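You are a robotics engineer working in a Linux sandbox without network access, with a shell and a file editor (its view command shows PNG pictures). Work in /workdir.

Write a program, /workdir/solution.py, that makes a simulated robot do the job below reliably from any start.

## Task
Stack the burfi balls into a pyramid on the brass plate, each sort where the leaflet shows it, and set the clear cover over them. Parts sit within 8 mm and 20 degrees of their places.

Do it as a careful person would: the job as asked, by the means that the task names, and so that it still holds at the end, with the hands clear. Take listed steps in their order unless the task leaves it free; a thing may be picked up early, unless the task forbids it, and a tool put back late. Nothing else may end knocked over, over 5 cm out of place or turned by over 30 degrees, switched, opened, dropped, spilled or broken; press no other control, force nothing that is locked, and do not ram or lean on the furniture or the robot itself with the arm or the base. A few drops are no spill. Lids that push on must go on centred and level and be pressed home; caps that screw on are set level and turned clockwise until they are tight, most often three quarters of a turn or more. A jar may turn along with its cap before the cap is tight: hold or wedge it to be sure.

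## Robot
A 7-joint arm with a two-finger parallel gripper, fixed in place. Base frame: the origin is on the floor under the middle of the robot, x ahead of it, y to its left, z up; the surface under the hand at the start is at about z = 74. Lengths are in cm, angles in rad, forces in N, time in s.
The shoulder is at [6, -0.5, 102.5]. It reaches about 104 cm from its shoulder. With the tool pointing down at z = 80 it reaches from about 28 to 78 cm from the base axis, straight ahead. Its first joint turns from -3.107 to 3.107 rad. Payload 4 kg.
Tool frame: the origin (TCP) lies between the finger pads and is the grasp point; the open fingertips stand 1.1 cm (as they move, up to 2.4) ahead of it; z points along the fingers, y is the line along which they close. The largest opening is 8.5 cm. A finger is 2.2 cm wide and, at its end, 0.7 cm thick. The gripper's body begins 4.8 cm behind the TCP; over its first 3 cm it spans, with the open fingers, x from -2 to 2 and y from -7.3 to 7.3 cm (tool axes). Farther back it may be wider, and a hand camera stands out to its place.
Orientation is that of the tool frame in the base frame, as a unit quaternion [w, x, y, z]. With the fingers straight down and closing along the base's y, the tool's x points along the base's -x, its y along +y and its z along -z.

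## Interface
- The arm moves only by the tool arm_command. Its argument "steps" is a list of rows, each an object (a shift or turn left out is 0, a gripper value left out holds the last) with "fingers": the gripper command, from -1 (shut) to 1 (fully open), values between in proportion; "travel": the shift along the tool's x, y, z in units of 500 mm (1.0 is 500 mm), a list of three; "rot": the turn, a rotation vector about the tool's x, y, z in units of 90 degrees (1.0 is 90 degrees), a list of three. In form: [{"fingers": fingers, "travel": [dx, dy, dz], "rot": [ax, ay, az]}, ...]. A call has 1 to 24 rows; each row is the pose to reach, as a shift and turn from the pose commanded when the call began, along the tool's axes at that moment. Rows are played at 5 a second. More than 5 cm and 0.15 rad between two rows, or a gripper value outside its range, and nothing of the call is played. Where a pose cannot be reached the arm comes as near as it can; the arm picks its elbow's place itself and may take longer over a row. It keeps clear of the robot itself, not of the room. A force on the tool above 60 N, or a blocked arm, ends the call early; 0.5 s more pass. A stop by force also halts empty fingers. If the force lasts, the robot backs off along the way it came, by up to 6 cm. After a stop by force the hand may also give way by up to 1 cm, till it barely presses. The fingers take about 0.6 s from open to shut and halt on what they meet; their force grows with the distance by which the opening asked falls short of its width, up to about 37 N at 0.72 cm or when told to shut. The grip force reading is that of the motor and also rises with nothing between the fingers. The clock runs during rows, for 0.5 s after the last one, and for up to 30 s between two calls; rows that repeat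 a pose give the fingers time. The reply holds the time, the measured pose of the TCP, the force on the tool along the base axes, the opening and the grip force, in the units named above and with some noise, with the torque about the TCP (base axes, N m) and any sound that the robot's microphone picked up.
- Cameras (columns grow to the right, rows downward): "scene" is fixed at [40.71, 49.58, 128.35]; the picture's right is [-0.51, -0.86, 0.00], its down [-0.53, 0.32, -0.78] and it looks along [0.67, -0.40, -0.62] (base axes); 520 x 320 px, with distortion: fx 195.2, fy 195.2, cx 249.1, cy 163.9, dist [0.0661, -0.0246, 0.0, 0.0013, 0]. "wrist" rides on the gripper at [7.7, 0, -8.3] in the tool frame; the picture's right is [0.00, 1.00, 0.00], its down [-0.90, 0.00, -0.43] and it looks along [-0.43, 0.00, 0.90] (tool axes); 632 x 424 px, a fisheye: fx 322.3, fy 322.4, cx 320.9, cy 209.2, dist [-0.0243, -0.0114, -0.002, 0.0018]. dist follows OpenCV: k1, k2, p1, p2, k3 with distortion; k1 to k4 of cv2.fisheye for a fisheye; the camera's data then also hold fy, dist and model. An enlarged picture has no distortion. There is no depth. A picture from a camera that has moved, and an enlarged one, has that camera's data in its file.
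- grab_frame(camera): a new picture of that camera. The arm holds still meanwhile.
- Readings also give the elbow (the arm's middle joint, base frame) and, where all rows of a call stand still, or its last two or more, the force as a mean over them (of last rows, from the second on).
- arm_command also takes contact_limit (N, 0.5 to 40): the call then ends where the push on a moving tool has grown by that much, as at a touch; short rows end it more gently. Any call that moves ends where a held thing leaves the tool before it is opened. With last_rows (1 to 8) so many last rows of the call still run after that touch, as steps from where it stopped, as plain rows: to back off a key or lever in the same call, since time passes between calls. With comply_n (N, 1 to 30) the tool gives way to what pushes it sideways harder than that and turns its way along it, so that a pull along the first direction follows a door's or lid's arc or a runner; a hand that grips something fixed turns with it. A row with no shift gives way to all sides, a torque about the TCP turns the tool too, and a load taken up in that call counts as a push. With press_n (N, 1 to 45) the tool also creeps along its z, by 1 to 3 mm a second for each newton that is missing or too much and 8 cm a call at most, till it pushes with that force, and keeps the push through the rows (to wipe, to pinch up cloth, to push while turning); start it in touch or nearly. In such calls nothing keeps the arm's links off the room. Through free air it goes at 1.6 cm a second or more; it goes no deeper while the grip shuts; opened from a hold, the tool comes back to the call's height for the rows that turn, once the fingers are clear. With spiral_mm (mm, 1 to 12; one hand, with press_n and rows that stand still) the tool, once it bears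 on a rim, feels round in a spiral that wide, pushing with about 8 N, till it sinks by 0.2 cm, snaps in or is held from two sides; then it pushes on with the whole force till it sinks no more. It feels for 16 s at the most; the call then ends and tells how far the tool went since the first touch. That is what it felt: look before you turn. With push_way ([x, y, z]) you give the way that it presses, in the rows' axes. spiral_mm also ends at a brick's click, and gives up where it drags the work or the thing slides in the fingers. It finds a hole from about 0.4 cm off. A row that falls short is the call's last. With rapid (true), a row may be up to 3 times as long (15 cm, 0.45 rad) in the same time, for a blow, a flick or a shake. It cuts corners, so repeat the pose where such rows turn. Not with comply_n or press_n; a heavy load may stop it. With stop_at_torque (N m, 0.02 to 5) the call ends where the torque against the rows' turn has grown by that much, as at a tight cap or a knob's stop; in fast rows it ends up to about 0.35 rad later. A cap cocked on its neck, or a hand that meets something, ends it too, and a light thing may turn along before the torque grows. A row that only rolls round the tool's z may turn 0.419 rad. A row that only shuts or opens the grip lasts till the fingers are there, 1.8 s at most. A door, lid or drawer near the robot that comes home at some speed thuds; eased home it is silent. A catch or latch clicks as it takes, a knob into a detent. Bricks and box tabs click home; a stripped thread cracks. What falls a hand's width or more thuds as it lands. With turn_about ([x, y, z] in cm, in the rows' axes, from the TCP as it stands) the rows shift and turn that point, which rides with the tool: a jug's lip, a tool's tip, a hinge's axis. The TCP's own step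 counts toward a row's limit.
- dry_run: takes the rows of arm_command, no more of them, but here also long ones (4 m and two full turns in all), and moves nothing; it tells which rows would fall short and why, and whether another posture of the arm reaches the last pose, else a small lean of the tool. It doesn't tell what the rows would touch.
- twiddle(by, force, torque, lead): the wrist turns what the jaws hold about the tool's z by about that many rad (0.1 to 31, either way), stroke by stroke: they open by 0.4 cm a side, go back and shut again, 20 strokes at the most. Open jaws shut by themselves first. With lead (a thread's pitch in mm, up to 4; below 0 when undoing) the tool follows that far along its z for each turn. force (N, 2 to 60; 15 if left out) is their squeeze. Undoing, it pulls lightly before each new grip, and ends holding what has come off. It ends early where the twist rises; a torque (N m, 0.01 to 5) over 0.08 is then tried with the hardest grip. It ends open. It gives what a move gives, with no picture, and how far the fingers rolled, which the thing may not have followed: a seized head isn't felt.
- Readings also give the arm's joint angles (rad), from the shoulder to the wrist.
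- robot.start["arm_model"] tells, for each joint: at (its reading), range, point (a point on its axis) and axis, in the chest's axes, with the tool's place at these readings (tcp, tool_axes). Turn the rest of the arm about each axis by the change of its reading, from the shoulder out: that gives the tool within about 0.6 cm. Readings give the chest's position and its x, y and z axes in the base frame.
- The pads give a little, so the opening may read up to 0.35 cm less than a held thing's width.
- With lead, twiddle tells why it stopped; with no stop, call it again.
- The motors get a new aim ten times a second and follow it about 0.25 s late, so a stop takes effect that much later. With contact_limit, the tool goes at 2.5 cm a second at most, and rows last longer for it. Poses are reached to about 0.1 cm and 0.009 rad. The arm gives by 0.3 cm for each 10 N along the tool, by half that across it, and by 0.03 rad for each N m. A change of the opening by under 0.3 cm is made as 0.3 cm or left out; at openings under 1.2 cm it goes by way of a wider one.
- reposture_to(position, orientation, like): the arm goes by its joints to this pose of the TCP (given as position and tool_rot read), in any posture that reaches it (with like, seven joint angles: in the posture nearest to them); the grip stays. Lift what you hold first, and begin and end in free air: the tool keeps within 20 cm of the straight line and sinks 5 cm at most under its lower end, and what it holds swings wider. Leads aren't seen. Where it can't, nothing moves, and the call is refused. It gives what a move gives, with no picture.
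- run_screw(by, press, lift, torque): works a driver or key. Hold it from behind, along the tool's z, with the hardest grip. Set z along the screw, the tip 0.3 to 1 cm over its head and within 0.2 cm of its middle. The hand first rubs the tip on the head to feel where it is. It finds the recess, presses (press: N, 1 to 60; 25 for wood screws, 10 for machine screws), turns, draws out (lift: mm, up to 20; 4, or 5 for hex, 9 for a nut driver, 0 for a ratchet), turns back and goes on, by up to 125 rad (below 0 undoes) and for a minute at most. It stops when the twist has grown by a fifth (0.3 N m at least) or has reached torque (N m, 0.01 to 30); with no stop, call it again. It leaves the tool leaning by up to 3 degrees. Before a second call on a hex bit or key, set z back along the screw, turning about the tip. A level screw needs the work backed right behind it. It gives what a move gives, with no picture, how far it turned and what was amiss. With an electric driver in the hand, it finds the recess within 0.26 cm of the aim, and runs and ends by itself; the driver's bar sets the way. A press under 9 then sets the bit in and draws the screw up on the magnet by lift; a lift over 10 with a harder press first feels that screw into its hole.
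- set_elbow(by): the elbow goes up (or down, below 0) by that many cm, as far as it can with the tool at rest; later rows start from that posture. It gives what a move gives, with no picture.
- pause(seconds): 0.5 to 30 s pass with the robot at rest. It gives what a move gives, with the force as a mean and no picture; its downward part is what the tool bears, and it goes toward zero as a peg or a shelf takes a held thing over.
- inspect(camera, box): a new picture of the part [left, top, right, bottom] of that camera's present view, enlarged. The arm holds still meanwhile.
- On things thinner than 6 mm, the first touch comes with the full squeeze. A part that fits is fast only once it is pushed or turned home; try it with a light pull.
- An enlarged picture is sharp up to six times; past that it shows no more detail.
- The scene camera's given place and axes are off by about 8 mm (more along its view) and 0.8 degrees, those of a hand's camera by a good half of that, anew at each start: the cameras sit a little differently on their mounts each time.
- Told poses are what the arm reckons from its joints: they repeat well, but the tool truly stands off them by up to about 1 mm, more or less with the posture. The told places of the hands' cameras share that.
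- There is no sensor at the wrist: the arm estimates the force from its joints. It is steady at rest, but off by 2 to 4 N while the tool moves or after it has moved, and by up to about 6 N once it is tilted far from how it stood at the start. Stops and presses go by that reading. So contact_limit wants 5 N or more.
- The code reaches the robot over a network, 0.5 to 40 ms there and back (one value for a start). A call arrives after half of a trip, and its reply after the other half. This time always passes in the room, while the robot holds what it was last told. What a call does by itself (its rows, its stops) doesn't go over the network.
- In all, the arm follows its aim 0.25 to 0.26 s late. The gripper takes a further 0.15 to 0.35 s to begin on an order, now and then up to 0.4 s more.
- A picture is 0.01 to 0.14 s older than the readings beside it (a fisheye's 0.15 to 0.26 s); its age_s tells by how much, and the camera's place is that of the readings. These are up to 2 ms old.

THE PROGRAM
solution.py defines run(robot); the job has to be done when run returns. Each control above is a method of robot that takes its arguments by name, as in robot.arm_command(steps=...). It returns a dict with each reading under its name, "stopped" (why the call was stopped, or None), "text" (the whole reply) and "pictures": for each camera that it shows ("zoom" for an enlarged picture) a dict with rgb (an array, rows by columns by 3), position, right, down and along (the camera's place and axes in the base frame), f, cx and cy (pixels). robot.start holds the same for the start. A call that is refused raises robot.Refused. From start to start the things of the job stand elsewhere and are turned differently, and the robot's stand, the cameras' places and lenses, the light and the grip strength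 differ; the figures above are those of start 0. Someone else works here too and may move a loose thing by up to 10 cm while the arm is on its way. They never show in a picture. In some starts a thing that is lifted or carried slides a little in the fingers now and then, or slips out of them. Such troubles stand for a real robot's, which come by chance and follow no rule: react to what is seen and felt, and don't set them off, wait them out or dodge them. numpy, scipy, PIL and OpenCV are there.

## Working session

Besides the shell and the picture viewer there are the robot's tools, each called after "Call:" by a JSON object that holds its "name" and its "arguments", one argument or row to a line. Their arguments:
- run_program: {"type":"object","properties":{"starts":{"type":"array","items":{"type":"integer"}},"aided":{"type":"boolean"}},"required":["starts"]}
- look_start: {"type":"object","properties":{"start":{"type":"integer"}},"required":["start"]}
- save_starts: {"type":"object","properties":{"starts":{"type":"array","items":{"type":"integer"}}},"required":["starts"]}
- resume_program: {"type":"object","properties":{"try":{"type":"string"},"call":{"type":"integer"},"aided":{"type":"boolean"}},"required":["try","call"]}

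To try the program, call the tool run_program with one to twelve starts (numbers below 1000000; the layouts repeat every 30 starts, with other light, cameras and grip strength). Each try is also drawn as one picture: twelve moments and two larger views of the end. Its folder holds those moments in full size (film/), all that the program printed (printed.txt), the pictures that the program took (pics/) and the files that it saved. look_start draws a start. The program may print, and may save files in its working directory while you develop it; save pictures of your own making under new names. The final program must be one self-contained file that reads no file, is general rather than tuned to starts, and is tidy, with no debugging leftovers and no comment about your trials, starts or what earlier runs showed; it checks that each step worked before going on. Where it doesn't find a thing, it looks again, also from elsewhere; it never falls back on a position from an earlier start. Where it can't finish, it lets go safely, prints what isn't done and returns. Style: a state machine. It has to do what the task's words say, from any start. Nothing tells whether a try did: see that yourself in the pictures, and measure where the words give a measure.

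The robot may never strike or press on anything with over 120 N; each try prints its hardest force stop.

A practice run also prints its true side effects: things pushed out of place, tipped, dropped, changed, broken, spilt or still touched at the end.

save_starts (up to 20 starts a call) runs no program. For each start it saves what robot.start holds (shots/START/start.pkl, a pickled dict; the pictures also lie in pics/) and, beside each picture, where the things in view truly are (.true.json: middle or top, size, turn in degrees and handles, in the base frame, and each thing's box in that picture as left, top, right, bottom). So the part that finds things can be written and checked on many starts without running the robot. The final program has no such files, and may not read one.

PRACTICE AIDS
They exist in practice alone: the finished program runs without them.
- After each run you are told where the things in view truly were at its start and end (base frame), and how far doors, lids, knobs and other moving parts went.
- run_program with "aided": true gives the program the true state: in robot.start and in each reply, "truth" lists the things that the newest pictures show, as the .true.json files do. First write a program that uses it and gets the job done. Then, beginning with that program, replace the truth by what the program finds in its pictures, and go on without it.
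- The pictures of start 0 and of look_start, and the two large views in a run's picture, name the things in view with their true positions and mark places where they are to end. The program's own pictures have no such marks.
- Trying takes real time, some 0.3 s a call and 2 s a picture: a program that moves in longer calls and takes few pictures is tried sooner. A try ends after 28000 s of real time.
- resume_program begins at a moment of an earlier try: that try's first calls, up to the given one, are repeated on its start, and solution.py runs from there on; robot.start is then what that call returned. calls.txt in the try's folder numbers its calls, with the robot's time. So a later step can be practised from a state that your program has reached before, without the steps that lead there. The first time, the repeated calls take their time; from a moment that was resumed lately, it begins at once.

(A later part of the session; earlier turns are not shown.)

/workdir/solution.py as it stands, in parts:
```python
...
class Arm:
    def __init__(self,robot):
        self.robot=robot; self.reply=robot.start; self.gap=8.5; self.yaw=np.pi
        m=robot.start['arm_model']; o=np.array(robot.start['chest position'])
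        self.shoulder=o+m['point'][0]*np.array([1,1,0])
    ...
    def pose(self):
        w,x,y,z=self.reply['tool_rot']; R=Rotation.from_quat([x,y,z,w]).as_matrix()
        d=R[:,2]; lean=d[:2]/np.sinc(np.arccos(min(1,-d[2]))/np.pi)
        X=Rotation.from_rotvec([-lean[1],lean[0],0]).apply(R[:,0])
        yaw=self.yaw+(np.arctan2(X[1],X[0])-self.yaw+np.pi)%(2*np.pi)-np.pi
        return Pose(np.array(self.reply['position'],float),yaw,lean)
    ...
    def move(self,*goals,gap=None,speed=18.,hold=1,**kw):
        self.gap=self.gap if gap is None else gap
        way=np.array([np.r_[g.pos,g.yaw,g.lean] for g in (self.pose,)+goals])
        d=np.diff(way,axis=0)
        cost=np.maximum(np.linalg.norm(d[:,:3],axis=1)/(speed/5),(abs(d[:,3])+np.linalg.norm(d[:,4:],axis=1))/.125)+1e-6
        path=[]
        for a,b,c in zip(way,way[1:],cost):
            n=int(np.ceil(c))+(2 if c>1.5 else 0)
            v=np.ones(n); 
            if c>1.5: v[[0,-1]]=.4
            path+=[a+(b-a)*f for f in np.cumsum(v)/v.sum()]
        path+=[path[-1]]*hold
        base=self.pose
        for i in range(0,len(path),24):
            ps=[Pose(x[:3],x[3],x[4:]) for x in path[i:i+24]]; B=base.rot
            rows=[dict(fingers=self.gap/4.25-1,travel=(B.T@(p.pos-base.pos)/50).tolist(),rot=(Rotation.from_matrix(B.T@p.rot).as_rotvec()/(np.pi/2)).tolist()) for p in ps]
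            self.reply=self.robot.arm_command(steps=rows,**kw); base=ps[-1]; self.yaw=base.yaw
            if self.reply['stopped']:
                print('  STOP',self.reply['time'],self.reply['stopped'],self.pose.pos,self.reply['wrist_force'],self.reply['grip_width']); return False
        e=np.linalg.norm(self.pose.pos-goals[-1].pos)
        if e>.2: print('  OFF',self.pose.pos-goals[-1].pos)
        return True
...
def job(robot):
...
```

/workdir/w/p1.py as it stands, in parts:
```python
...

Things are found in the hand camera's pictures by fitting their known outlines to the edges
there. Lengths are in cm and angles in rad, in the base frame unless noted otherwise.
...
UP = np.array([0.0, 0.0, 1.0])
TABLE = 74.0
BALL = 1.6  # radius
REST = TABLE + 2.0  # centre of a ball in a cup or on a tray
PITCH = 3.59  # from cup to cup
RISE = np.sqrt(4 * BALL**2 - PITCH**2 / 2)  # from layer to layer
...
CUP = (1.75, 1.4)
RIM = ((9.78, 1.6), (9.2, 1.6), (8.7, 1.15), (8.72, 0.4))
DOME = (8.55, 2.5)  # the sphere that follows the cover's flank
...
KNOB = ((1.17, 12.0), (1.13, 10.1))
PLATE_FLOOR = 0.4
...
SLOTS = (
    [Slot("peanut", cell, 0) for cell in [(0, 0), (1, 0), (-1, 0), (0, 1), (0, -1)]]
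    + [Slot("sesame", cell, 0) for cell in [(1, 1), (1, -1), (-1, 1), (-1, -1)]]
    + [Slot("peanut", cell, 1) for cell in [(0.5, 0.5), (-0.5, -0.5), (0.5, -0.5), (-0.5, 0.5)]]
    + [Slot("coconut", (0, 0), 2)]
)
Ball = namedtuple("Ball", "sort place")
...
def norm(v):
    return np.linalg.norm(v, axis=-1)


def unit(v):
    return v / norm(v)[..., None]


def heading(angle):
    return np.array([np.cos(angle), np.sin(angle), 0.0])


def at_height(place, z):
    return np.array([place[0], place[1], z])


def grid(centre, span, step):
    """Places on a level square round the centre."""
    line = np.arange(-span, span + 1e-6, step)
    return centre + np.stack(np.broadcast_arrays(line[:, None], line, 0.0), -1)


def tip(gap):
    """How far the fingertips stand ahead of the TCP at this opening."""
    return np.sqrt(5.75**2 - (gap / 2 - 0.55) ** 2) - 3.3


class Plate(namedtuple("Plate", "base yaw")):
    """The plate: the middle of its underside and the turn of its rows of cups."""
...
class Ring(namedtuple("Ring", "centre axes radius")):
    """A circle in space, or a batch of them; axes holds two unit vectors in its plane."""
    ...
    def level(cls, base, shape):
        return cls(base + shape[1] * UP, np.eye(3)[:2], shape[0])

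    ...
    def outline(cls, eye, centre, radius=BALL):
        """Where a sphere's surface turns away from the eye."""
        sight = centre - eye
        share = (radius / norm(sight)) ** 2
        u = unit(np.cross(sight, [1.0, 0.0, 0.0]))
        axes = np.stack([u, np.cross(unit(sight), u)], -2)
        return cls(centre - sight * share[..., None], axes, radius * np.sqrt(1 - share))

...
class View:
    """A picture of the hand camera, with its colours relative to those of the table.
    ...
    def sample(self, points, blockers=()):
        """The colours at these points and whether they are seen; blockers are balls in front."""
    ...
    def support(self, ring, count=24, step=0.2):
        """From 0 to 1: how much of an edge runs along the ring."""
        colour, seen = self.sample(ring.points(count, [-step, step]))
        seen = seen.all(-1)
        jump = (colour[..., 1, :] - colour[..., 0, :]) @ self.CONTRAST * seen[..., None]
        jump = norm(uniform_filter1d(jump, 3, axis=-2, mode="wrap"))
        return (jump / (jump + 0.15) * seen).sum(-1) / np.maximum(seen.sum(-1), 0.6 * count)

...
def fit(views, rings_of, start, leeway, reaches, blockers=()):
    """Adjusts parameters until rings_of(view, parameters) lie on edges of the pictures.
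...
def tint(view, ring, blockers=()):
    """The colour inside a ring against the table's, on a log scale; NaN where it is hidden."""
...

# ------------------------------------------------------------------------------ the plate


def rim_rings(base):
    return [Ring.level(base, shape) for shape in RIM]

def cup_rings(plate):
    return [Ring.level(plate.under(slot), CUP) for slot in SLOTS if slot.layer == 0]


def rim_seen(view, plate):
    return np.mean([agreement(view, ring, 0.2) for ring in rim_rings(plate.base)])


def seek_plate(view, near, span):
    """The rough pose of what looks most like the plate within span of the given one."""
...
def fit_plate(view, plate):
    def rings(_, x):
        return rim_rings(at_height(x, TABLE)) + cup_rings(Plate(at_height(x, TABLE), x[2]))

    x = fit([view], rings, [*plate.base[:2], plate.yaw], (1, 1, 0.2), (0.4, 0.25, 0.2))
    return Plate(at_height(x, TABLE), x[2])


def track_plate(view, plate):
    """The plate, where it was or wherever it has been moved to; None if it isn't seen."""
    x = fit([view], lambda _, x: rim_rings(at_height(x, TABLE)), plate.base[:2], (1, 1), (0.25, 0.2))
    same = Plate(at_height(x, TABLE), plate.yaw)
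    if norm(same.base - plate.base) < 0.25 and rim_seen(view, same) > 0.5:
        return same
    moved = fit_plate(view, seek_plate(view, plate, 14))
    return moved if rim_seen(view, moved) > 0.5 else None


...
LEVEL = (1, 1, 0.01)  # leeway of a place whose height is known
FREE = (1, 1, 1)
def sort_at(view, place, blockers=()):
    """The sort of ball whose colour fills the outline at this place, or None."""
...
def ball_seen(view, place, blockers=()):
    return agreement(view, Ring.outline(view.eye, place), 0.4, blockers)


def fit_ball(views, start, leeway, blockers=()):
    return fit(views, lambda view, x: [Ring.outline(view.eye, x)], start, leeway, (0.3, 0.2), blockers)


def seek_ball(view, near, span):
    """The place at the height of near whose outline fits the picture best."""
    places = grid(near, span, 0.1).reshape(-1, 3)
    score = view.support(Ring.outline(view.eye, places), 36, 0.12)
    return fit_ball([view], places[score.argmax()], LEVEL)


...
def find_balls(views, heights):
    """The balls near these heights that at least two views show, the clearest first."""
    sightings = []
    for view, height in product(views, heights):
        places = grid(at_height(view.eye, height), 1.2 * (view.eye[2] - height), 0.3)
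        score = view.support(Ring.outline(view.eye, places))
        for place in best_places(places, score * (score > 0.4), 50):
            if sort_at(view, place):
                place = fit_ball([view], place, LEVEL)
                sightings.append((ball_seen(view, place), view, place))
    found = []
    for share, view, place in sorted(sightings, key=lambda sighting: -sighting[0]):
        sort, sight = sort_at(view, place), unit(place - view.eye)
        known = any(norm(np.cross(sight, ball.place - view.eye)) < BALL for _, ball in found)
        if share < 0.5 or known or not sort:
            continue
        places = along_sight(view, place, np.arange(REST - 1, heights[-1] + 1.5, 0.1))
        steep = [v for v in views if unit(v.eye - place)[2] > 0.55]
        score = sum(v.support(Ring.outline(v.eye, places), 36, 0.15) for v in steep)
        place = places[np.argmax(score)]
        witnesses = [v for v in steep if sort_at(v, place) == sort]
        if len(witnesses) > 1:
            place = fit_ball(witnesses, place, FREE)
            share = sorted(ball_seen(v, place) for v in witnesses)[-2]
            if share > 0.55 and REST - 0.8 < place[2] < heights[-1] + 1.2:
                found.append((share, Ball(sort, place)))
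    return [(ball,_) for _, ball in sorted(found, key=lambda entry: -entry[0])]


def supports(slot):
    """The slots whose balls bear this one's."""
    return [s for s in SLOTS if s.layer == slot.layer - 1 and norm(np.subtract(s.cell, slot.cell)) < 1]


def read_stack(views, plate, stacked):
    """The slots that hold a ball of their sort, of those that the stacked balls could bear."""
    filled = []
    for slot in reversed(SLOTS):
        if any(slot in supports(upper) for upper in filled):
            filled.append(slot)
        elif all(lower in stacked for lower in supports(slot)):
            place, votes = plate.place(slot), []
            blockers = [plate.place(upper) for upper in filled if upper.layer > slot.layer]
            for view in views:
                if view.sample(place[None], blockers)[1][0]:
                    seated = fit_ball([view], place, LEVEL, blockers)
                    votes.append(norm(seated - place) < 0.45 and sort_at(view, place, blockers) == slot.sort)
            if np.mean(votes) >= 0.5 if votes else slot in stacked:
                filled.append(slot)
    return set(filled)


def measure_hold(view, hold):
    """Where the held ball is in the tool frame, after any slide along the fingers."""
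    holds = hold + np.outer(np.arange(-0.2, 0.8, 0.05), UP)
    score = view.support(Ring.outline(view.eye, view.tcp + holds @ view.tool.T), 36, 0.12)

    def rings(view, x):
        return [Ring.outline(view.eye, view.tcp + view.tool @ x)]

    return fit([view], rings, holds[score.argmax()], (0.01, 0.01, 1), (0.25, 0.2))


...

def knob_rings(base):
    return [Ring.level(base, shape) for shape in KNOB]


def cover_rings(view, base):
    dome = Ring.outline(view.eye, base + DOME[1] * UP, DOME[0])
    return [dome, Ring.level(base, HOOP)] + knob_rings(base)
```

```bash
cd /workdir/w; python - <<'E'
s=open('p1.py').read()
s=s.replace("return [(ball,_) for _, ball in","return [ball for _, ball in")
a=s.index('def read_stack(');b=s.index('def measure_hold')
s=s[:a]+'''def slot_filled(view, slot, place, blockers):
    """Whether the view shows the slot's sort of ball seated at its place."""
    seated = fit_ball([view], place, LEVEL, blockers)
    stands_out = slot.layer == 0 or view.support(Ring.outline(view.eye, seated)) > 0.46
    return norm(seated - place) < 0.45 and stands_out and sort_at(view, place, blockers) == slot.sort


def read_stack(views, plate, stacked):
    """The slots that are rightly filled, of those that the stacked balls could bear."""
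    filled = set()
    for slot in reversed(SLOTS):
        if any(slot in supports(upper) for upper in filled):
            filled.add(slot)
        elif stacked.issuperset(supports(slot)):
            place = plate.place(slot)
            blockers = [plate.place(upper) for upper in filled if upper.layer > slot.layer]
            witnesses = [view for view in views if view.sample(place, blockers)[1]]
            votes = [slot_filled(view, slot, place, blockers) for view in witnesses]
            if np.mean(votes or [slot in stacked]) >= 0.5:
                filled.add(slot)
    return filled


'''+s[b:]
a=s.index('def knob_rings(')
s=s[:a]+'''def knob_rings(base):
    return [Ring.level(base, shape) for shape in KNOB]


def dome_seen(view, base):
    return view.support(Ring.outline(view.eye, base + DOME[1] * UP, DOME[0]), 36, 0.3)


def locate_cover(views, near, span):
    """The middle of the cover's underside, told by its knob; None if that isn't within span."""
    heights = np.arange(-0.3, span + 0.5, 0.25) if len(views) > 1 else [0.0]
    places = (grid(near, span, 0.15)[..., None, :] + np.outer(heights, UP)).reshape(-1, 3)
    score = sum(view.support(ring, 24, 0.12) for view in views for ring in knob_rings(places))
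    leeway = FREE if len(views) > 1 else LEVEL
    base = fit(views, lambda _, x: knob_rings(x), places[score.argmax()], leeway, (0.25, 0.15))
    top = knob_rings(base)[0]
    brass = all(tint(view, top).yellow > 0.2 for view in views)
    outlined = all(view.support(top) > 0.45 and dome_seen(view, base) > 0.35 for view in views)
    return base if brass and outlined else None


def find_cover(views, plate):
    """The middle of the cover's underside, wherever it stands beside the plate; or None."""
    sightings = []
    for view in views:
        places = grid(at_height(view.eye, TABLE), view.eye[2] - TABLE, 0.4)
        colour, seen = view.sample(places + KNOB[0][1] * UP)
        places = places[seen & (colour[..., 1] > 1.18 * colour[..., 2]) & (norm(places - plate.base) > 15)]
        if len(places):
            score = dome_seen(view, places) * view.support(knob_rings(places)[0], 12, 0.25)
            base = locate_cover([view], places[score.argmax()], 0.6)
            if base is not None and dome_seen(view, base) > 0.45:
                sightings.append((dome_seen(view, base), base))
    return max(sightings, key=lambda sighting: sighting[0])[1] if sightings else None
'''
open('p1.py','w').write(s)
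E
cat > p2.py <<'E'


# -------------------------------------------------------------------------------- the arm

OPEN = 8.5
TURNS = np.radians(np.arange(-15, 166, 3))  # of the camera's side away from the arm's bearing
TRAVEL = TABLE + 17  # height of the TCP at which the empty hand clears the cover's knob


class Setback(Exception):
    """A step did not work out."""


class Pose(namedtuple("Pose", "place yaw lean")):
    """The TCP with the fingers down and the camera toward yaw, then leaned by a level vector."""

    @property
    def axes(self):
        upright = np.array([heading(self.yaw), heading(self.yaw - np.pi / 2), -UP]).T
        return Rotation.from_rotvec(np.cross(self.lean, UP)).as_matrix() @ upright

    def shifted(self, by):
        return self._replace(place=self.place + by)

    def raised_to(self, z):
        return self._replace(place=at_height(self.place, z))

    def backed(self, by):
        return self.shifted(-by * self.axes[:, 2])


class Arm:
    """Moves the hand and takes pictures with its camera."""

    HAND_LENGTH = 31.0
    WRIST_REACH = 72.0

    def __init__(self, robot):
        self.robot, self.reading = robot, robot.start
        self.gap, self.yaw = OPEN, np.pi
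        first_joint = robot.start["arm_model"]["point"][0]
        self.shoulder = robot.start["chest position"] + at_height(first_joint, 0.0)
        picture, pose = robot.start["pictures"]["wrist"], self.pose
        camera = pose.axes.T @ np.array([picture["right"], picture["down"], picture["along"]]).T
        offset = (picture["position"] - pose.place) @ pose.axes
        self.told_mount = self.mount = np.r_[offset, Rotation.from_matrix(camera).as_rotvec()]
        self.table_colour = None

    @property
    def pose(self):
        axes = Rotation.from_quat(np.roll(self.reading["tool_rot"], -1)).as_matrix()
        lean = at_height(axes[:, 2], 0.0) / np.sinc(np.arccos(min(1.0, -axes[2, 2])) / np.pi)
        side = Rotation.from_rotvec(np.cross(UP, lean)).apply(axes[:, 0])
        turn = (np.arctan2(side[1], side[0]) - self.yaw + np.pi) % (2 * np.pi) - np.pi
        return Pose(np.array(self.reading["position"], float), self.yaw + turn, lean)

    @property
    def width(self):
        return self.reading["grip_width"]

    def bearing(self, place):
        return np.arctan2(place[1] - self.shoulder[1], place[0] - self.shoulder[0])

    def facing(self, place, turn, headroom=0.0):
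        """The pose at this place, leaned outward just enough to reach it and rise from it."""
        way, leans = place + headroom * UP - self.shoulder, np.linspace(0, 0.9, 91)
        out = norm(way[:2]) - self.HAND_LENGTH * np.sin(leans)
        reached = np.hypot(out, way[2] + self.HAND_LENGTH * np.cos(leans)) < self.WRIST_REACH
        lean = leans[reached.argmax()] if reached.any() else leans[-1]
        return Pose(place, self.bearing(place) + turn, lean * heading(self.bearing(place)))

    def unfold(self, pose):
        """Takes the posture in which the last joint's angle is the hand's turn."""
        bearing = self.bearing(pose.place)
        self.reading = self.robot.reposture_to(
            position=pose.place.tolist(),
            orientation=np.roll(Rotation.from_matrix(pose.axes).as_quat(), 1).tolist(),
            like=[bearing, 0.3, 0.0, 1.5, 0.0, 1.3, pose.yaw - bearing],
        )
        self.yaw = pose.yaw

    def _play(self, goals, speed, rest, **options):
        """Goes through the goals in straight legs that start and end gently."""
        corners = [np.r_[pose.place, pose.yaw, pose.lean] for pose in (self.pose, *goals)]
        path = []
        for start, end in zip(corners, corners[1:]):
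            leg = end - start
            rows = max(norm(leg[:3]) / (speed / 5), (abs(leg[3]) + norm(leg[4:])) / 0.125, 0.1)
            pace = np.ones(int(np.ceil(rows)))
            pace = np.r_[0.4, pace, 0.4] if rows > 1.5 else pace
            path += [start + leg * share for share in np.cumsum(pace) / pace.sum()]
        path = [Pose(x[:3], x[3], x[4:]) for x in path + path[-1:] * rest]
        origin = self.pose
        for first in range(0, len(path), 24):
            poses, axes = path[first : first + 24], origin.axes
            steps = [
                {
                    "fingers": 2 * self.gap / OPEN - 1,
                    "travel": ((pose.place - origin.place) @ axes / 50).tolist(),
                    "rot": (Rotation.from_matrix(axes.T @ pose.axes).as_rotvec() / (np.pi / 2)).tolist(),
                }
                for pose in poses
            ]
            self.reading = self.robot.arm_command(steps=steps, **options)
            origin, self.yaw = poses[-1], poses[-1].yaw
            if self.reading["stopped"]:
                break

    def move(self, *goals, gap=None, speed=18.0, rest=2):
        self.gap = self.gap if gap is None else gap
        self._play(goals, speed, rest)
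        if self.reading["stopped"]:
            raise Setback(self.reading["stopped"])
        if norm(self.pose.place - goals[-1].place) > 1.5:
            raise Setback("a pose is out of reach")

    def travel(self, goal, gap=None, height=TRAVEL, speed=18.0):
        """Goes to the goal, crossing over at no less than this height."""
        ends = [self.pose, goal]
        corners = [pose.raised_to(height) for pose in ends if pose.place[2] < height - 0.5]
        self.move(*corners, goal, gap=gap, speed=speed)

    def feel(self, goal):
        """Creeps toward the goal until it touches something; returns the way that is left."""
        self._play([goal], 2.5, 2, contact_limit=6)
        return norm(self.pose.place - goal.place)

    def grip(self, gap):
        self.gap = gap
        self.reading = self.robot.arm_command(steps=[{"fingers": 2 * gap / OPEN - 1}] * 3)

    def look(self):
        picture = self.robot.grab_frame(camera="wrist")["pictures"]["wrist"]
        if self.table_colour is None:
            rows, columns = np.array(picture["rgb"].shape[:2]) // 6
            middle = picture["rgb"][: 4 * rows, columns:-columns]
            self.table_colour = np.median(middle.reshape(-1, 3), axis=0)
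        pose = self.pose
        return View(picture, pose.place, pose.axes, self.width, self.mount, self.table_colour)

    def look_from(self, pose):
        self.travel(pose, OPEN)
        return self.look()


# ------------------------------------------------------------------------ room for the hand

APPROACH, SQUEEZE, RELEASE = 4.3, 2.6, 3.9  # openings of the fingers for a ball
DEPTH = 0.65  # of a held ball's centre behind the fingertips
Grasp = namedtuple("Grasp", "cost pose hold")


def box(xs, ys, zs):
    """Points of the tool frame, on both fingers' sides."""
    points = np.array(list(product(xs, ys, zs)))
    return np.vstack([points, points * [1, -1, 1]])


def fingertips(*gaps):
    across = [gap / 2 + depth for gap in gaps for depth in (0, 0.25, 0.5, 0.75)]
    return box(np.linspace(-1.1, 1.1, 9), across, tip(2 * BALL) - np.array([0, 0.3, 0.6, 1, 1.5]))


HAND = np.vstack(
    [
        box([-1.3, 1.3], [2, 3.2], [2.3, 1, 0]),
        box([-2, 2], [2, 3.5, 5], [-1.5, -3]),
        box([-2, 0, 2], np.arange(0, 7.4, 1.2), [-4.8]),
        box(np.arange(3, 10.6, 1.5), [0, 1.5, 3], [-6.5]),
    ]
)


class Scene:
    """What is known of the things on the table."""

    def __init__(self):
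        self.plate = None
        self.stacked = set()
        self.loose = []
        self.cover = None

    def on_plate(self, place):
        return norm((place - self.plate.base)[..., :2]) < RIM[0][0]

    def balls_round(self, place):
        places = [ball.place for ball in self.loose] + [self.plate.place(slot) for slot in self.stacked]
        return [other for other in places if 1.5 < norm(other - place) < 7]

    def height_under(self, points, balls, floor):
        """The height of the plate, its cups and these balls under the points."""
        way = points - self.plate.base
        out = norm(way[:, :2])
        rows = np.maximum(*(abs(way @ heading(self.plate.yaw + turn)) for turn in (0, np.pi / 2)))
        height = np.select(
            [rows < PITCH + CUP[0] + 0.2, out < RIM[2][0] - 0.2, out < RIM[0][0] + 0.2],
            [TABLE + CUP[1], TABLE + PLATE_FLOOR, TABLE + RIM[0][1]],
            floor,
        )
        for ball in balls:
            cap = (BALL + 0.05) ** 2 - norm((points - ball)[:, :2]) ** 2
            height = np.where(cap > 0, np.maximum(height, ball[2] + np.sqrt(abs(cap))), height)
        return height

    def depth_in_cover(self, points):
        """How far the points reach into the room that is kept clear round the cover."""
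        if self.cover is None:
            return 0.0
        dome = norm(points - self.cover - DOME[1] * UP) - DOME[0]
        knob = norm(points - self.cover - KNOB[0][1] * UP) - KNOB[0][0]
        return max(0.0, 1.0 - min(dome.min(), knob.min()))

    def best_grasp(self, upright, hold, tips, dislike):
        """The turn of the hand with most room round a ball at upright.place.

        The hand is lifted as far as the fingertips need; dislike(yaw) adds to the cost.
        """
        place, options = upright.place, []
        balls = self.balls_round(place)
        beside = [ball for ball in balls if ball[2] > place[2] - 1]
        for turn in TURNS:
            pose = upright._replace(yaw=upright.yaw + turn)
            axes = pose.axes
            pose = pose.shifted(-axes @ hold)
            points = pose.place + tips @ axes.T
            lift = max(0.0, 0.1 + np.max(self.height_under(points, balls, place[2] - 0.9) - points[:, 2]))
            side = min([norm((points - ball)[:, :2]).min() - BALL for ball in beside], default=1.0)
            crowding = 2 * max(0.0, 0.45 - side) + 3 * self.depth_in_cover(pose.place + HAND @ axes.T)
            options.append(Grasp(lift + crowding + dislike(pose.yaw), pose.shifted(lift * UP), hold))
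        return min(options, key=lambda grasp: grasp.cost)


# -------------------------------------------------------------------------------- the job

KNOB_WIDTH = (2.0, 2.7)
BALL_WIDTH = (2.85, 3.5)
COVER_LIFT = 9.5  # carries the cover's hoop over the top ball
MAX_SETBACKS = 8  # in a row, without a step gained
SURVEYS = [(50, 26, 1.5), (44, 32, 2.6), (52, 30, 0.6)]  # radius, height and turn of an arc of looks

Load = namedtuple("Load", "widths taken_at")


class Job:
    """The state machine: each state is a method that returns the next one."""

    def __init__(self, robot):
        self.robot, self.arm, self.scene = robot, Arm(robot), Scene()
        self.calibrated = self.covered = False
        self.surveys = self.setbacks = self.most_stacked = 0
        self.ball = self.slot = self.parking = self.hold = self.grasp = self.load = None
        self.vacated, self.failures = [], []

    def run(self):
        state = self.unfold
        while state:
            try:
                state = state()
            except (Setback, self.robot.Refused) as setback:
                print(f"{state.__name__}: {setback}")
                self.setbacks += 1
                state = self.recover if self.setbacks < MAX_SETBACKS else self.give_up

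    # Looking round

    def arc(self):
        """Poses that overlook the table, from the middle outward; other ones each time."""
        radius, height, turn = SURVEYS[self.surveys % len(SURVEYS)]
        places = [self.arm.shoulder + radius * heading(bearing) for bearing in np.linspace(-0.7, 0.9, 7)]
        return [self.arm.facing(at_height(place, TABLE + height), turn) for place in places]

    def over_plate(self, turn, height=17.0, ahead=3.0):
        """A pose from which the camera looks down on the plate."""
        base = self.scene.plate.base
        place = base - ahead * heading(self.arm.bearing(base) + turn)
        return self.arm.facing(at_height(place, TABLE + height), turn)

    def follow_plate(self, view):
        """Updates the plate's pose; returns how far it has been moved."""
        before, self.scene.plate = self.scene.plate, track_plate(view, self.scene.plate)
        if self.scene.plate is None:
            self.scene.plate = before
            raise Setback("the plate isn't where it was")
        return norm(self.scene.plate.base - before.base)

    def unfold(self):
        self.arm.unfold(self.arc()[3].raised_to(self.arm.pose.place[2] + 1))
        return self.find_plate

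    def find_plate(self):
        yaw = self.scene.plate.yaw if self.scene.plate else 0.0
        for pose in sorted(self.arc(), key=lambda pose: abs(self.arm.bearing(pose.place) - 0.1)):
            view = self.arm.look_from(pose)
            plate = seek_plate(view, Plate(at_height(pose.place, TABLE), yaw), 26)
            if self.calibrated:
                plate = fit_plate(view, plate)
                found = rim_seen(view, plate) > RIM_SEEN
            else:
                found = sum(tint(view, cup).red > 0.35 for cup in cup_rings(plate)) > 6
            if found:
                self.scene.plate = plate
                return self.review if self.calibrated else self.calibrate
        self.surveys += 1
        raise Setback("no plate in sight")

    def calibrate(self):
        """Looks at the empty plate from several sides to learn how the camera really sits."""
        stations = [(1.5, 24, -5), (2.8, 20, 5), (2.8, 11, 0), (1.3, 11, 0), (-0.2, 11, 0)]
        views = [self.arm.look()]
        for station in stations:
            self.arm.move(self.over_plate(*station))
            views.append(self.arm.look())
        plate, mount = calibrate(views[1:], seek_plate(views[1], self.scene.plate, 4), self.arm.told_mount)
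        if min(rim_seen(view, plate) for view in views[1:]) < RIM_SEEN:
            raise Setback("the views of the plate don't agree")
        self.scene.plate, self.arm.mount, self.calibrated = plate, mount, True
        return self.survey

    def survey(self):
        """Finds the balls beside the plate, and the cover."""
        scene = self.scene
        views = [self.arm.look_from(pose) for pose in self.arc()]
        self.surveys += 1
        found = [ball for ball in find_balls(views, [REST]) if not scene.on_plate(ball.place)]
        scene.loose = found + [ball for ball in scene.loose if scene.on_plate(ball.place)]
        scene.cover = find_cover(views, scene.plate)
        return self.choose

    def review(self):
        """Reads the stack from three sides and finds the balls that lie astray on the plate."""
        scene, views = self.scene, []
        for turn in (2.8, 1.5, 0.2):
            views.append(self.arm.look_from(self.over_plate(turn, ahead=2.0)))
            if self.follow_plate(views[-1]) > 0.3:
                return self.review
        scene.stacked = read_stack(views, scene.plate, scene.stacked)
        seats = [scene.plate.place(slot) for slot in scene.stacked]
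        scene.loose = [
            ball
            for ball in find_balls(views, [REST, REST + RISE])
            if scene.on_plate(ball.place) and all(norm(ball.place - seat) > 2.5 for seat in seats)
        ]
        return self.survey

    # Stacking

    def tries_at(self, place):
        """The hand's yaws with which a pick near this place has failed."""
        return [pose.yaw for pose in self.failures if norm((pose.place - place)[:2]) < 2]

    def choose(self):
        """Picks the next ball; any that lie astray on the plate are cleared away first."""
        scene = self.scene
        self.slot = next((slot for slot in SLOTS if slot not in scene.stacked), None)
        strays = [ball for ball in scene.loose if scene.on_plate(ball.place)]
        if self.slot is None:
            return self.aim_cover
        if self.vacated and strays and [ball.sort for ball in strays] != [self.slot.sort]:
            self.ball, self.slot = max(strays, key=lambda ball: ball.place[2]), None
            self.parking = max(self.vacated, key=lambda spot: min(norm(b.place - spot) for b in scene.loose))
            return self.aim
        fitting = [ball for ball in strays or scene.loose if ball.sort == self.slot.sort]
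        if not fitting:
            raise Setback(f"no {self.slot.sort} ball in sight")
        self.ball = min(fitting, key=lambda ball: len(self.tries_at(ball.place)))
        return self.aim

    def plan_pick(self, hold):
        """Keeps the camera's side toward the robot, away from the leaflet, unless that failed."""
        place = self.ball.place
        tried = self.tries_at(place)

        def dislike(yaw):
            return 0.1 * abs(yaw - np.pi) + 0.3 * sum(np.exp(-(((yaw - old) / 0.5) ** 2)) for old in tried)

        return self.scene.best_grasp(self.arm.facing(place, 0.0, 9.0), hold, fingertips(APPROACH), dislike)

    def plan_release(self, hold):
        place = self.scene.plate.place(self.slot) if self.slot else self.parking
        upright = self.arm.facing(place + 0.15 * UP, 0.0, 9.0)
        easiest = upright.yaw + 2.1
        return self.scene.best_grasp(upright, hold, fingertips(2 * BALL, RELEASE), lambda yaw: 0.05 * abs(yaw - easiest))

    def aim(self):
        """Measures the chosen ball from two sides, the second being the way in."""
        arm, guess = self.arm, self.ball.place
        holds = [np.array([x, 0.0, tip(2 * BALL) - DEPTH]) for x in (0.0, -0.45, 0.45)]
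        self.hold = min(holds, key=lambda h: 2 * self.plan_pick(h).cost + self.plan_release(h).cost + 0.6 * abs(h[0]))
        self.grasp = self.plan_pick(self.hold).pose
        self.failures.append(self.grasp)
        swing = -1.0 if self.grasp.yaw - arm.bearing(guess) > 1.3 else 1.0
        views = [arm.look_from(self.grasp.raised_to(TRAVEL)._replace(yaw=self.grasp.yaw + swing))]
        arm.move(self.grasp.shifted(8 * UP), gap=APPROACH)
        views.append(arm.look())
        place = fit_ball(views, seek_ball(views[1], guess, 0.8), FREE)
        if min(ball_seen(view, place) for view in views) < 0.45 or sort_at(views[1], place) != self.ball.sort:
            raise Setback(f"the {self.ball.sort} ball isn't where it was")
        place = at_height(place, REST) if abs(place[2] - REST) < 0.25 else place
        self.scene.loose = [ball for ball in self.scene.loose if ball is not self.ball]
        self.ball = Ball(self.ball.sort, place)
        self.grasp = self.grasp.shifted(place - guess)
        return self.pick

    def pick(self):
        arm, place = self.arm, self.ball.place
        arm.move(self.grasp.shifted(3 * UP), speed=12.0, rest=0)
        if arm.feel(self.grasp) > 0.35:
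            raise Setback("something is in the fingers' way")
        view = arm.look()
        now = seek_ball(view, place, 0.6)
        if ball_seen(view, now) < 0.45 or norm(now - place) > 0.4:
            raise Setback("the ball isn't between the fingers")
        self.hold = (now - view.tcp) @ view.tool * [1, 0, 1]
        self.load = Load(BALL_WIDTH, arm.pose)
        arm.grip(SQUEEZE)
        self.check_load()
        self.failures.pop()
        if not self.scene.on_plate(place):
            self.vacated.append(place)
        return self.carry

    def holding(self):
        return self.load is not None and self.load.widths[0] < self.arm.width < self.load.widths[1]

    def check_load(self):
        if not self.holding():
            raise Setback("nothing is held")

    def carry_height(self, goal):
        """The TCP's height at which a held ball passes just over all on its way to the goal."""
        scene = self.scene
        balls = [ball.place for ball in scene.loose] + [scene.plate.place(slot) for slot in scene.stacked]
        height = max([REST] + [place[2] for place in balls]) + 2 * BALL + tip(2 * BALL) + 1.0
        way = np.linspace(at_height(self.arm.pose.place, height), at_height(goal.place, height), 30)
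        clear = scene.depth_in_cover((way[:, None] + HAND @ goal.axes.T).reshape(-1, 3)) == 0
        return max(height, goal.place[2] + 3) if clear else TRAVEL + 1

    def follow_load(self):
        """Looks how the ball sits in the fingers and where the plate is; returns the plate's shift."""
        self.check_load()
        view = self.arm.look()
        hold = measure_hold(view, self.hold)
        if hold[2] > self.hold[2] + 0.15:
            self.hold = hold
        return self.follow_plate(view) if self.slot else 0.0

    def carry(self):
        goal = self.plan_release(self.hold).pose
        height = self.carry_height(goal)
        self.arm.travel(goal.raised_to(height), height=height, speed=12.0)
        return self.carry if self.follow_load() > 0.5 else self.set_down

    def set_down(self):
        """Lowers the ball by feel, with a last look just over its seat, and lets it go."""
        arm = self.arm
        goal = self.plan_release(self.hold).pose
        if abs(goal.yaw - arm.pose.yaw) > 0.02:
            arm.move(goal.raised_to(arm.pose.place[2]), rest=0)
        if arm.feel(goal.shifted(1.3 * UP)) > 0.4:
            raise Setback("the ball's seat is blocked")
        hold, seat = self.hold, self.scene.plate.base
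        if self.follow_load() > 0.5:
            return self.carry
        goal = goal.shifted(goal.axes @ (hold - self.hold) + self.scene.plate.base - seat)
        if arm.feel(goal) > 0.6:
            raise Setback("the ball's seat is blocked")
        self.check_load()
        arm.grip(RELEASE)
        self.load = None
        arm.move(arm.pose.shifted(3 * UP), speed=6.0, rest=0)
        if self.slot is None:
            self.scene.loose.append(Ball(self.ball.sort, self.parking))
            return self.choose
        self.scene.stacked.add(self.slot)
        return self.check_stack

    def check_stack(self):
        scene = self.scene
        view = self.arm.look_from(self.over_plate(self.arm.pose.yaw - self.arm.bearing(scene.plate.base)))
        self.follow_plate(view)
        if read_stack([view], scene.plate, scene.stacked) != scene.stacked:
            raise Setback("the stack doesn't look as it should")
        if len(scene.stacked) > self.most_stacked:
            self.most_stacked, self.setbacks = len(scene.stacked), 0
        return self.choose

    # Covering

    def knob_grasp(self, base):
        """The pose that takes the knob high up, with the lower fingertip corner off the dome."""
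        pose = self.arm.facing(base + (KNOB[0][1] - 0.7) * UP, 0.0, 6.0)
        lean = norm(pose.lean)
        return pose.backed(tip(KNOB_WIDTH[1]) - (1.2 - 1.1 * np.sin(lean)) / np.cos(lean))

    def aim_cover(self):
        """Measures the knob from two sides, the second being the way in."""
        arm, scene = self.arm, self.scene
        if scene.cover is None:
            raise Setback("no cover in sight")
        way = at_height(scene.cover - arm.shoulder, 0.0)
        lookout = arm.shoulder + unit(way) * min(norm(way), 62.0)
        views = [arm.look_from(arm.facing(at_height(lookout, TABLE + 24), 1.5))]
        base = find_cover(views, scene.plate) if not scene.on_plate(scene.cover) else scene.cover
        if base is not None:
            arm.move(self.knob_grasp(base).backed(7), gap=5.5)
            base = locate_cover(views + [arm.look()], base, 1.5)
        if base is None:
            raise Setback("the cover isn't where it was")
        scene.cover = at_height(base, TABLE) if abs(base[2] - TABLE) < 0.25 else base
        return self.pick_cover

    def pick_cover(self):
        arm, base = self.arm, self.scene.cover
        grasp = self.knob_grasp(base)
        arm.move(grasp.backed(4), speed=12.0, rest=0)
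        if arm.feel(grasp) > 0.5:
            raise Setback("something is in the fingers' way")
        now = locate_cover([arm.look()], base, 0.9)
        if now is None or norm(now - base) > 0.5:
            raise Setback("the knob isn't between the fingers")
        self.hold = (base - arm.pose.place) @ arm.pose.axes * [1, 0, 1]
        self.load = Load(KNOB_WIDTH, arm.pose)
        arm.grip(0.0)
        self.check_load()
        return self.carry_cover

    def cover_pose(self, base):
        """The pose that holds the cover upright with its underside at this place."""
        taken_at, bearing = self.load.taken_at, self.arm.bearing(base)
        swing = bearing - taken_at.yaw
        pose = Pose(base, bearing, Rotation.from_rotvec(swing * UP).apply(taken_at.lean))
        return pose.shifted(-pose.axes @ self.hold)

    def carry_cover(self):
        """Lifts the cover and brings it over the plate, keeping on the robot's side of the leaflet."""
        arm, start, end = self.arm, self.scene.cover, self.scene.plate.base
        corners = [start, end]
        if not self.scene.on_plate(start):
            corners.insert(1, np.array([min(start[0], end[0]) - 3, start[1], TABLE]))
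        arm.move(*[self.cover_pose(at_height(corner, TABLE + COVER_LIFT)) for corner in corners], speed=10.0)
        self.check_load()
        self.scene.cover = end
        return self.carry_cover if self.follow_plate(arm.look()) > 0.5 else self.seat_cover

    def seat_cover(self):
        arm = self.arm
        goal = self.cover_pose(self.scene.plate.base + (PLATE_FLOOR - 0.1) * UP)
        arm.move(goal.raised_to(arm.pose.place[2]), rest=0)
        if arm.feel(goal) > 2.0:
            raise Setback("the cover doesn't go down over the stack")
        arm.grip(5.5)
        self.load = None
        arm.move(arm.pose.backed(7), speed=8.0, rest=0)
        return self.check_cover

    def check_cover(self):
        scene = self.scene
        views = [self.arm.look_from(self.over_plate(turn, 24.0, 0.0)) for turn in (0.2, 1.4, 2.6)]
        self.follow_plate(views[-1])
        seat = scene.plate.base + PLATE_FLOOR * UP
        scene.cover = locate_cover(views, seat, 2.5)
        if scene.cover is None:
            raise Setback("the cover isn't on the plate")
        self.covered = norm(scene.cover - seat) < 0.5
        if self.covered:
            return self.finish
        self.setbacks += 1
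        return self.aim_cover if self.setbacks < MAX_SETBACKS else self.give_up

    # Setbacks and endings

    def free_hand(self):
        """Puts back what is held, lets go and rises clear."""
        arm = self.arm
        if self.holding():
            home = self.load.taken_at
            height = home.place[2] + COVER_LIFT + 1
            arm.travel(home.raised_to(height), height=height, speed=10.0)
            arm.feel(home)
        self.load = None
        arm.grip(max(arm.gap, RELEASE))
        arm.move(arm.pose.raised_to(max(arm.pose.place[2], TRAVEL + 3)), speed=10.0)

    def recover(self):
        self.free_hand()
        self.robot.pause(seconds=2)
        return self.find_plate

    def give_up(self):
        try:
            self.free_hand()
        except (Setback, self.robot.Refused) as setback:
            print(f"give_up: {setback}")
        return self.finish

    def finish(self):
        missing = [slot.sort for slot in SLOTS if slot not in self.scene.stacked]
        if missing:
            print("Not done: balls still to be stacked:", ", ".join(missing))
        print("Done: the pyramid stands under its cover." if self.covered else "Not done: the cover isn't set.")
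        return None


def run(robot):
    Job(robot).run()
E
python - <<'E'
s=open('/workdir/w/p1.py').read()
s=s.replace("rim_seen(view, same) > 0.5","rim_seen(view, same) > RIM_SEEN").replace("rim_seen(view, moved) > 0.5","rim_seen(view, moved) > RIM_SEEN")
s=s.replace('''------ the plate

''','''------ the plate

RIM_SEEN = 0.42  # share of the rim's circles that has to lie on edges

''')
open('/workdir/w/sol.py','w').write(s+open('/workdir/w/p2.py').read())
E
cat > devtail.py <<'E'


# ---- development wrapper (not part of the final program)
import pickle as _pk, builtins as _bi, traceback as _tb
FAULTS = {}
#FAULTS#
class _Spy:
    def __init__(s, robot):
        s.r, s.log, s.txt, s.state, s.count = robot, [], [], '', {}
        s.start, s.Refused, s.last = robot.start, robot.Refused, robot.start
    def __getattr__(s, name):
        def call(**kw):
            r = getattr(s.r, name)(**kw)
            if name == 'grab_frame':
                T = r.get('truth'); T = T['things'] if isinstance(T, dict) else T
                j = s.job
                s.log.append(dict(tag=s.state, pic=r['pictures']['wrist'], truth=T, state={k: v for k, v in s.last.items() if k not in ('pictures', 'truth', 'text')},
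                    k=len(j.scene.stacked), mount=j.arm.mount, wood=j.arm.table_colour, plate=j.scene.plate and tuple(j.scene.plate), hold=j.hold, ball=j.ball and tuple(j.ball), cover=j.scene.cover, stacked=[SLOTS.index(x) for x in j.scene.stacked]))
            elif 'position' in r:
                s.last = r
                if r.get('stopped'): s.txt.append(f"   STOP {r['stopped']} {r['position']} {r['wrist_force']} {r['grip_width']}")
            return r
        return call
def run(robot):
    global print
    np.set_printoptions(precision=2, suppress=True, linewidth=200)
    spy = _Spy(robot); job = spy.job = Job(spy)
    def print(*a):
        t = ' '.join(map(str, a)); spy.txt.append('!! ' + t); _bi.print(f"[{spy.last['time']} #{len(spy.log)} k{len(job.scene.stacked)}]", t)
    for name in 'unfold find_plate calibrate survey review choose aim pick carry set_down check_stack aim_cover pick_cover carry_cover seat_cover check_cover uncover recover give_up finish'.split():
        if not hasattr(job, name): continue
        def wrap(f, name):
            def g():
                spy.state = name; n = spy.count[name] = spy.count.get(name, 0) + 1
                sc = job.scene; line = f"{spy.last['time']} #{len(spy.log)} {name} k{len(sc.stacked)}"
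                if name == 'choose': line += f" loose {len(sc.loose)} cover {sc.cover}" + (str([(b.sort[0], b.place.round(1).tolist()) for b in sc.loose]) if spy.prev == 'survey' else '')
                if name in ('pick', 'carry', 'set_down', 'check_stack'): line += f" {job.ball.sort} {job.ball.place} hold {job.hold} turn {np.degrees(job.arm.pose.yaw - job.arm.bearing(job.arm.pose.place)):.0f} w {job.arm.width} plate {sc.plate.base[:2]} {np.degrees(sc.plate.yaw):.1f}"
                if name == 'survey': line += f" mount {job.arm.mount - job.arm.told_mount} wood {job.arm.table_colour}"
                if 'cover' in name or name == 'finish': line += f" {sc.cover} {sc.plate}"
                spy.txt.append(line); spy.prev = name
                for (st, at), fault in FAULTS.items():
                    if st == name and at == n: print('FAULT', st, at); fault(job)
                return f()
            g.__name__ = name
            return g
        setattr(job, name, wrap(getattr(job, name), name))
    try: job.run()
    except Exception: print(_tb.format_exc())
    finally:
        _pk.dump(spy.log, open('log.pkl', 'wb')); open('notes.txt', 'w').write('\n'.join(spy.txt) + '\n')
E
cat sol.py devtail.py > ../solution.py; python -c "import sol"
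```

```text
(no output)
```

Call:
{"name": "run_program", "arguments": {
  "starts": [30,47],
  "aided": true
}}

```text
start 30: the program ran to its end; ended at 823 s after 475 calls; force stops 0; side effects: none; picture: runs/009_start30/film.png
truly, at the start (base frame, cm): brass plate middle [57.1, 5.5, 74.8], turned -90.0 degrees; peanut burfi ball middle [56.6, 35.8, 76.0], turned 102.0 degrees; peanut burfi ball middle [62.1, 36.7, 76.0], turned 54.0 degrees; peanut burfi ball middle [68.1, 37.2, 76.0], turned -66.0 degrees; peanut burfi ball middle [57.2, 29.7, 76.0], turned 1.0 degrees; peanut burfi ball middle [63.3, 30.7, 76.0], turned -121.0 degrees; sesame burfi ball middle [53.8, -12.1, 76.0], turned -92.0 degrees; sesame burfi ball middle [55.6, -17.5, 76.0], turned 83.0 degrees; sesame burfi ball middle [62.1, -18.3, 76.0], turned 19.0 degrees; sesame burfi ball middle [65.6, -13.8, 76.0], turned -45.0 degrees; peanut burfi ball middle [69.0, 31.0, 76.0], turned 94.0 degrees; peanut burfi ball middle [57.5, 23.9, 76.0], turned 116.0 degrees; peanut burfi ball middle [63.9, 24.8, 76.0], turned -61.0 degrees; peanut burfi ball middle [69.9, 25.2, 76.0], turned -2.0 degrees; coconut burfi ball middle [59.7, -12.9, 76.0], turned -171.0 degrees; clear cover middle [52.4, -41.9, 80.1], turned -159.0 degrees
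truly, at the end (base frame, cm): brass plate middle [57.1, 5.5, 74.8], turned -90.0 degrees; peanut burfi ball middle [55.3, 3.7, 78.0], turned 15.0 degrees; peanut burfi ball middle [58.9, 7.2, 77.9], turned -39.0 degrees; peanut burfi ball middle [57.2, 9.1, 76.0], turned 162.0 degrees; sesame burfi ball middle [53.5, 1.9, 76.0], turned 161.0 degrees; sesame burfi ball middle [53.5, 9.1, 76.0], turned 70.0 degrees; sesame burfi ball middle [60.8, 9.0, 76.0], turned -87.0 degrees; peanut burfi ball middle [53.5, 5.5, 76.0], turned 83.0 degrees; peanut burfi ball middle [55.3, 7.2, 78.0], turned -51.0 degrees; coconut burfi ball middle [57.2, 5.4, 79.9], turned 129.0 degrees; clear cover middle [57.1, 5.4, 80.5], turned -111.0 degrees; green stopper middle [53.2, 56.0, 75.1], turned -90.0 degrees; steel tray middle [63.0, 30.6, 74.6], turned -84.0 degrees
[478.9 #105 k14] check_cover: the cover isn't on the plate
[517.0 #116 k0] choose: no peanut ball in sight
[571.7 #128 k0] choose: no peanut ball in sight
[621.4 #140 k0] choose: no peanut ball in sight
[665.2 #151 k0] choose: no peanut ball in sight
[719.5 #163 k1] choose: no peanut ball in sight
[769.4 #175 k0] choose: no peanut ball in sight
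[813.4 #186 k2] choose: no peanut ball in sight
[822.8 #186 k2] Not done: balls still to be stacked: peanut, peanut, peanut, peanut, peanut, sesame, sesame, peanut, peanut, peanut, peanut, coconut
[822.8 #186 k2] Not done: the cover isn't set.

start 47: the program ran to its end; ended at 783 s after 450 calls; force stops 0; side effects: none; picture: runs/009_start47/film.png
truly, at the start (base frame, cm): brass plate middle [55.9, 3.0, 74.8], turned 179.0 degrees; peanut burfi ball middle [54.1, 34.2, 76.0], turned 79.0 degrees; peanut burfi ball middle [59.5, 32.9, 76.0], turned 31.0 degrees; peanut burfi ball middle [65.2, 31.1, 76.0], turned -89.0 degrees; peanut burfi ball middle [52.3, 28.3, 76.0], turned -22.0 degrees; peanut burfi ball middle [58.3, 26.9, 76.0], turned -143.0 degrees; sesame burfi ball middle [49.7, -13.7, 76.0], turned -99.0 degrees; sesame burfi ball middle [50.7, -19.3, 76.0], turned 75.0 degrees; sesame burfi ball middle [57.1, -21.0, 76.0], turned 11.0 degrees; sesame burfi ball middle [61.1, -17.0, 76.0], turned -53.0 degrees; peanut burfi ball middle [63.6, 25.0, 76.0], turned 71.0 degrees; peanut burfi ball middle [50.3, 22.9, 76.0], turned 93.0 degrees; peanut burfi ball middle [56.6, 21.2, 76.0], turned -83.0 degrees; peanut burfi ball middle [62.2, 19.3, 76.0], turned -25.0 degrees; coconut burfi ball middle [55.5, -15.3, 76.0], turned -179.0 degrees; clear cover middle [61.0, -39.9, 80.1], turned -56.0 degrees
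truly, at the end (base frame, cm): brass plate middle [55.3, 2.0, 74.8], turned 179.0 degrees; peanut burfi ball middle [55.2, -1.6, 76.0], turned 10.0 degrees; peanut burfi ball middle [53.5, 0.2, 77.9], turned -57.0 degrees; peanut burfi ball middle [57.1, 3.8, 77.9], turned -180.0 degrees; peanut burfi ball middle [51.7, 2.1, 76.0], turned -51.0 degrees; peanut burfi ball middle [53.5, 3.9, 78.0], turned 177.0 degrees; sesame burfi ball middle [58.9, -1.7, 76.0], turned -114.0 degrees; sesame burfi ball middle [51.7, 5.7, 76.0], turned 66.0 degrees; sesame burfi ball middle [51.6, -1.6, 76.0], turned -91.0 degrees; sesame burfi ball middle [59.0, 5.5, 76.0], turned -150.0 degrees; peanut burfi ball middle [58.9, 2.0, 76.0], turned 48.0 degrees; peanut burfi ball middle [55.4, 5.6, 76.0], turned 32.0 degrees; peanut burfi ball middle [57.1, 0.2, 77.9], turned -126.0 degrees; coconut burfi ball middle [55.3, 1.9, 79.9], turned 123.0 degrees; clear cover middle [55.2, 1.8, 80.5], turned -18.0 degrees; steel tray middle [58.0, 26.9, 74.6], turned -107.0 degrees
[474.3 #105 k14] check_cover: the cover isn't on the plate
[513.1 #116 k0] choose: no peanut ball in sight
[566.0 #127 k0] choose: no peanut ball in sight
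[613.0 #138 k0] choose: no peanut ball in sight
[661.0 #150 k0] choose: no peanut ball in sight
[713.7 #161 k1] choose: no peanut ball in sight
[776.9 #174 k0] pick: a pose is out of reach
[779.3 #174 k0] recover: stopped in row 4: the held thing left the tool; the commanded pose is now the measured one
[782.8 #174 k0] Not done: balls still to be stacked: peanut, peanut, peanut, peanut, peanut, sesame, sesame, sesame, sesame, peanut, peanut, peanut, peanut, coconut
[782.8 #174 k0] Not done: the cover isn't set.
```

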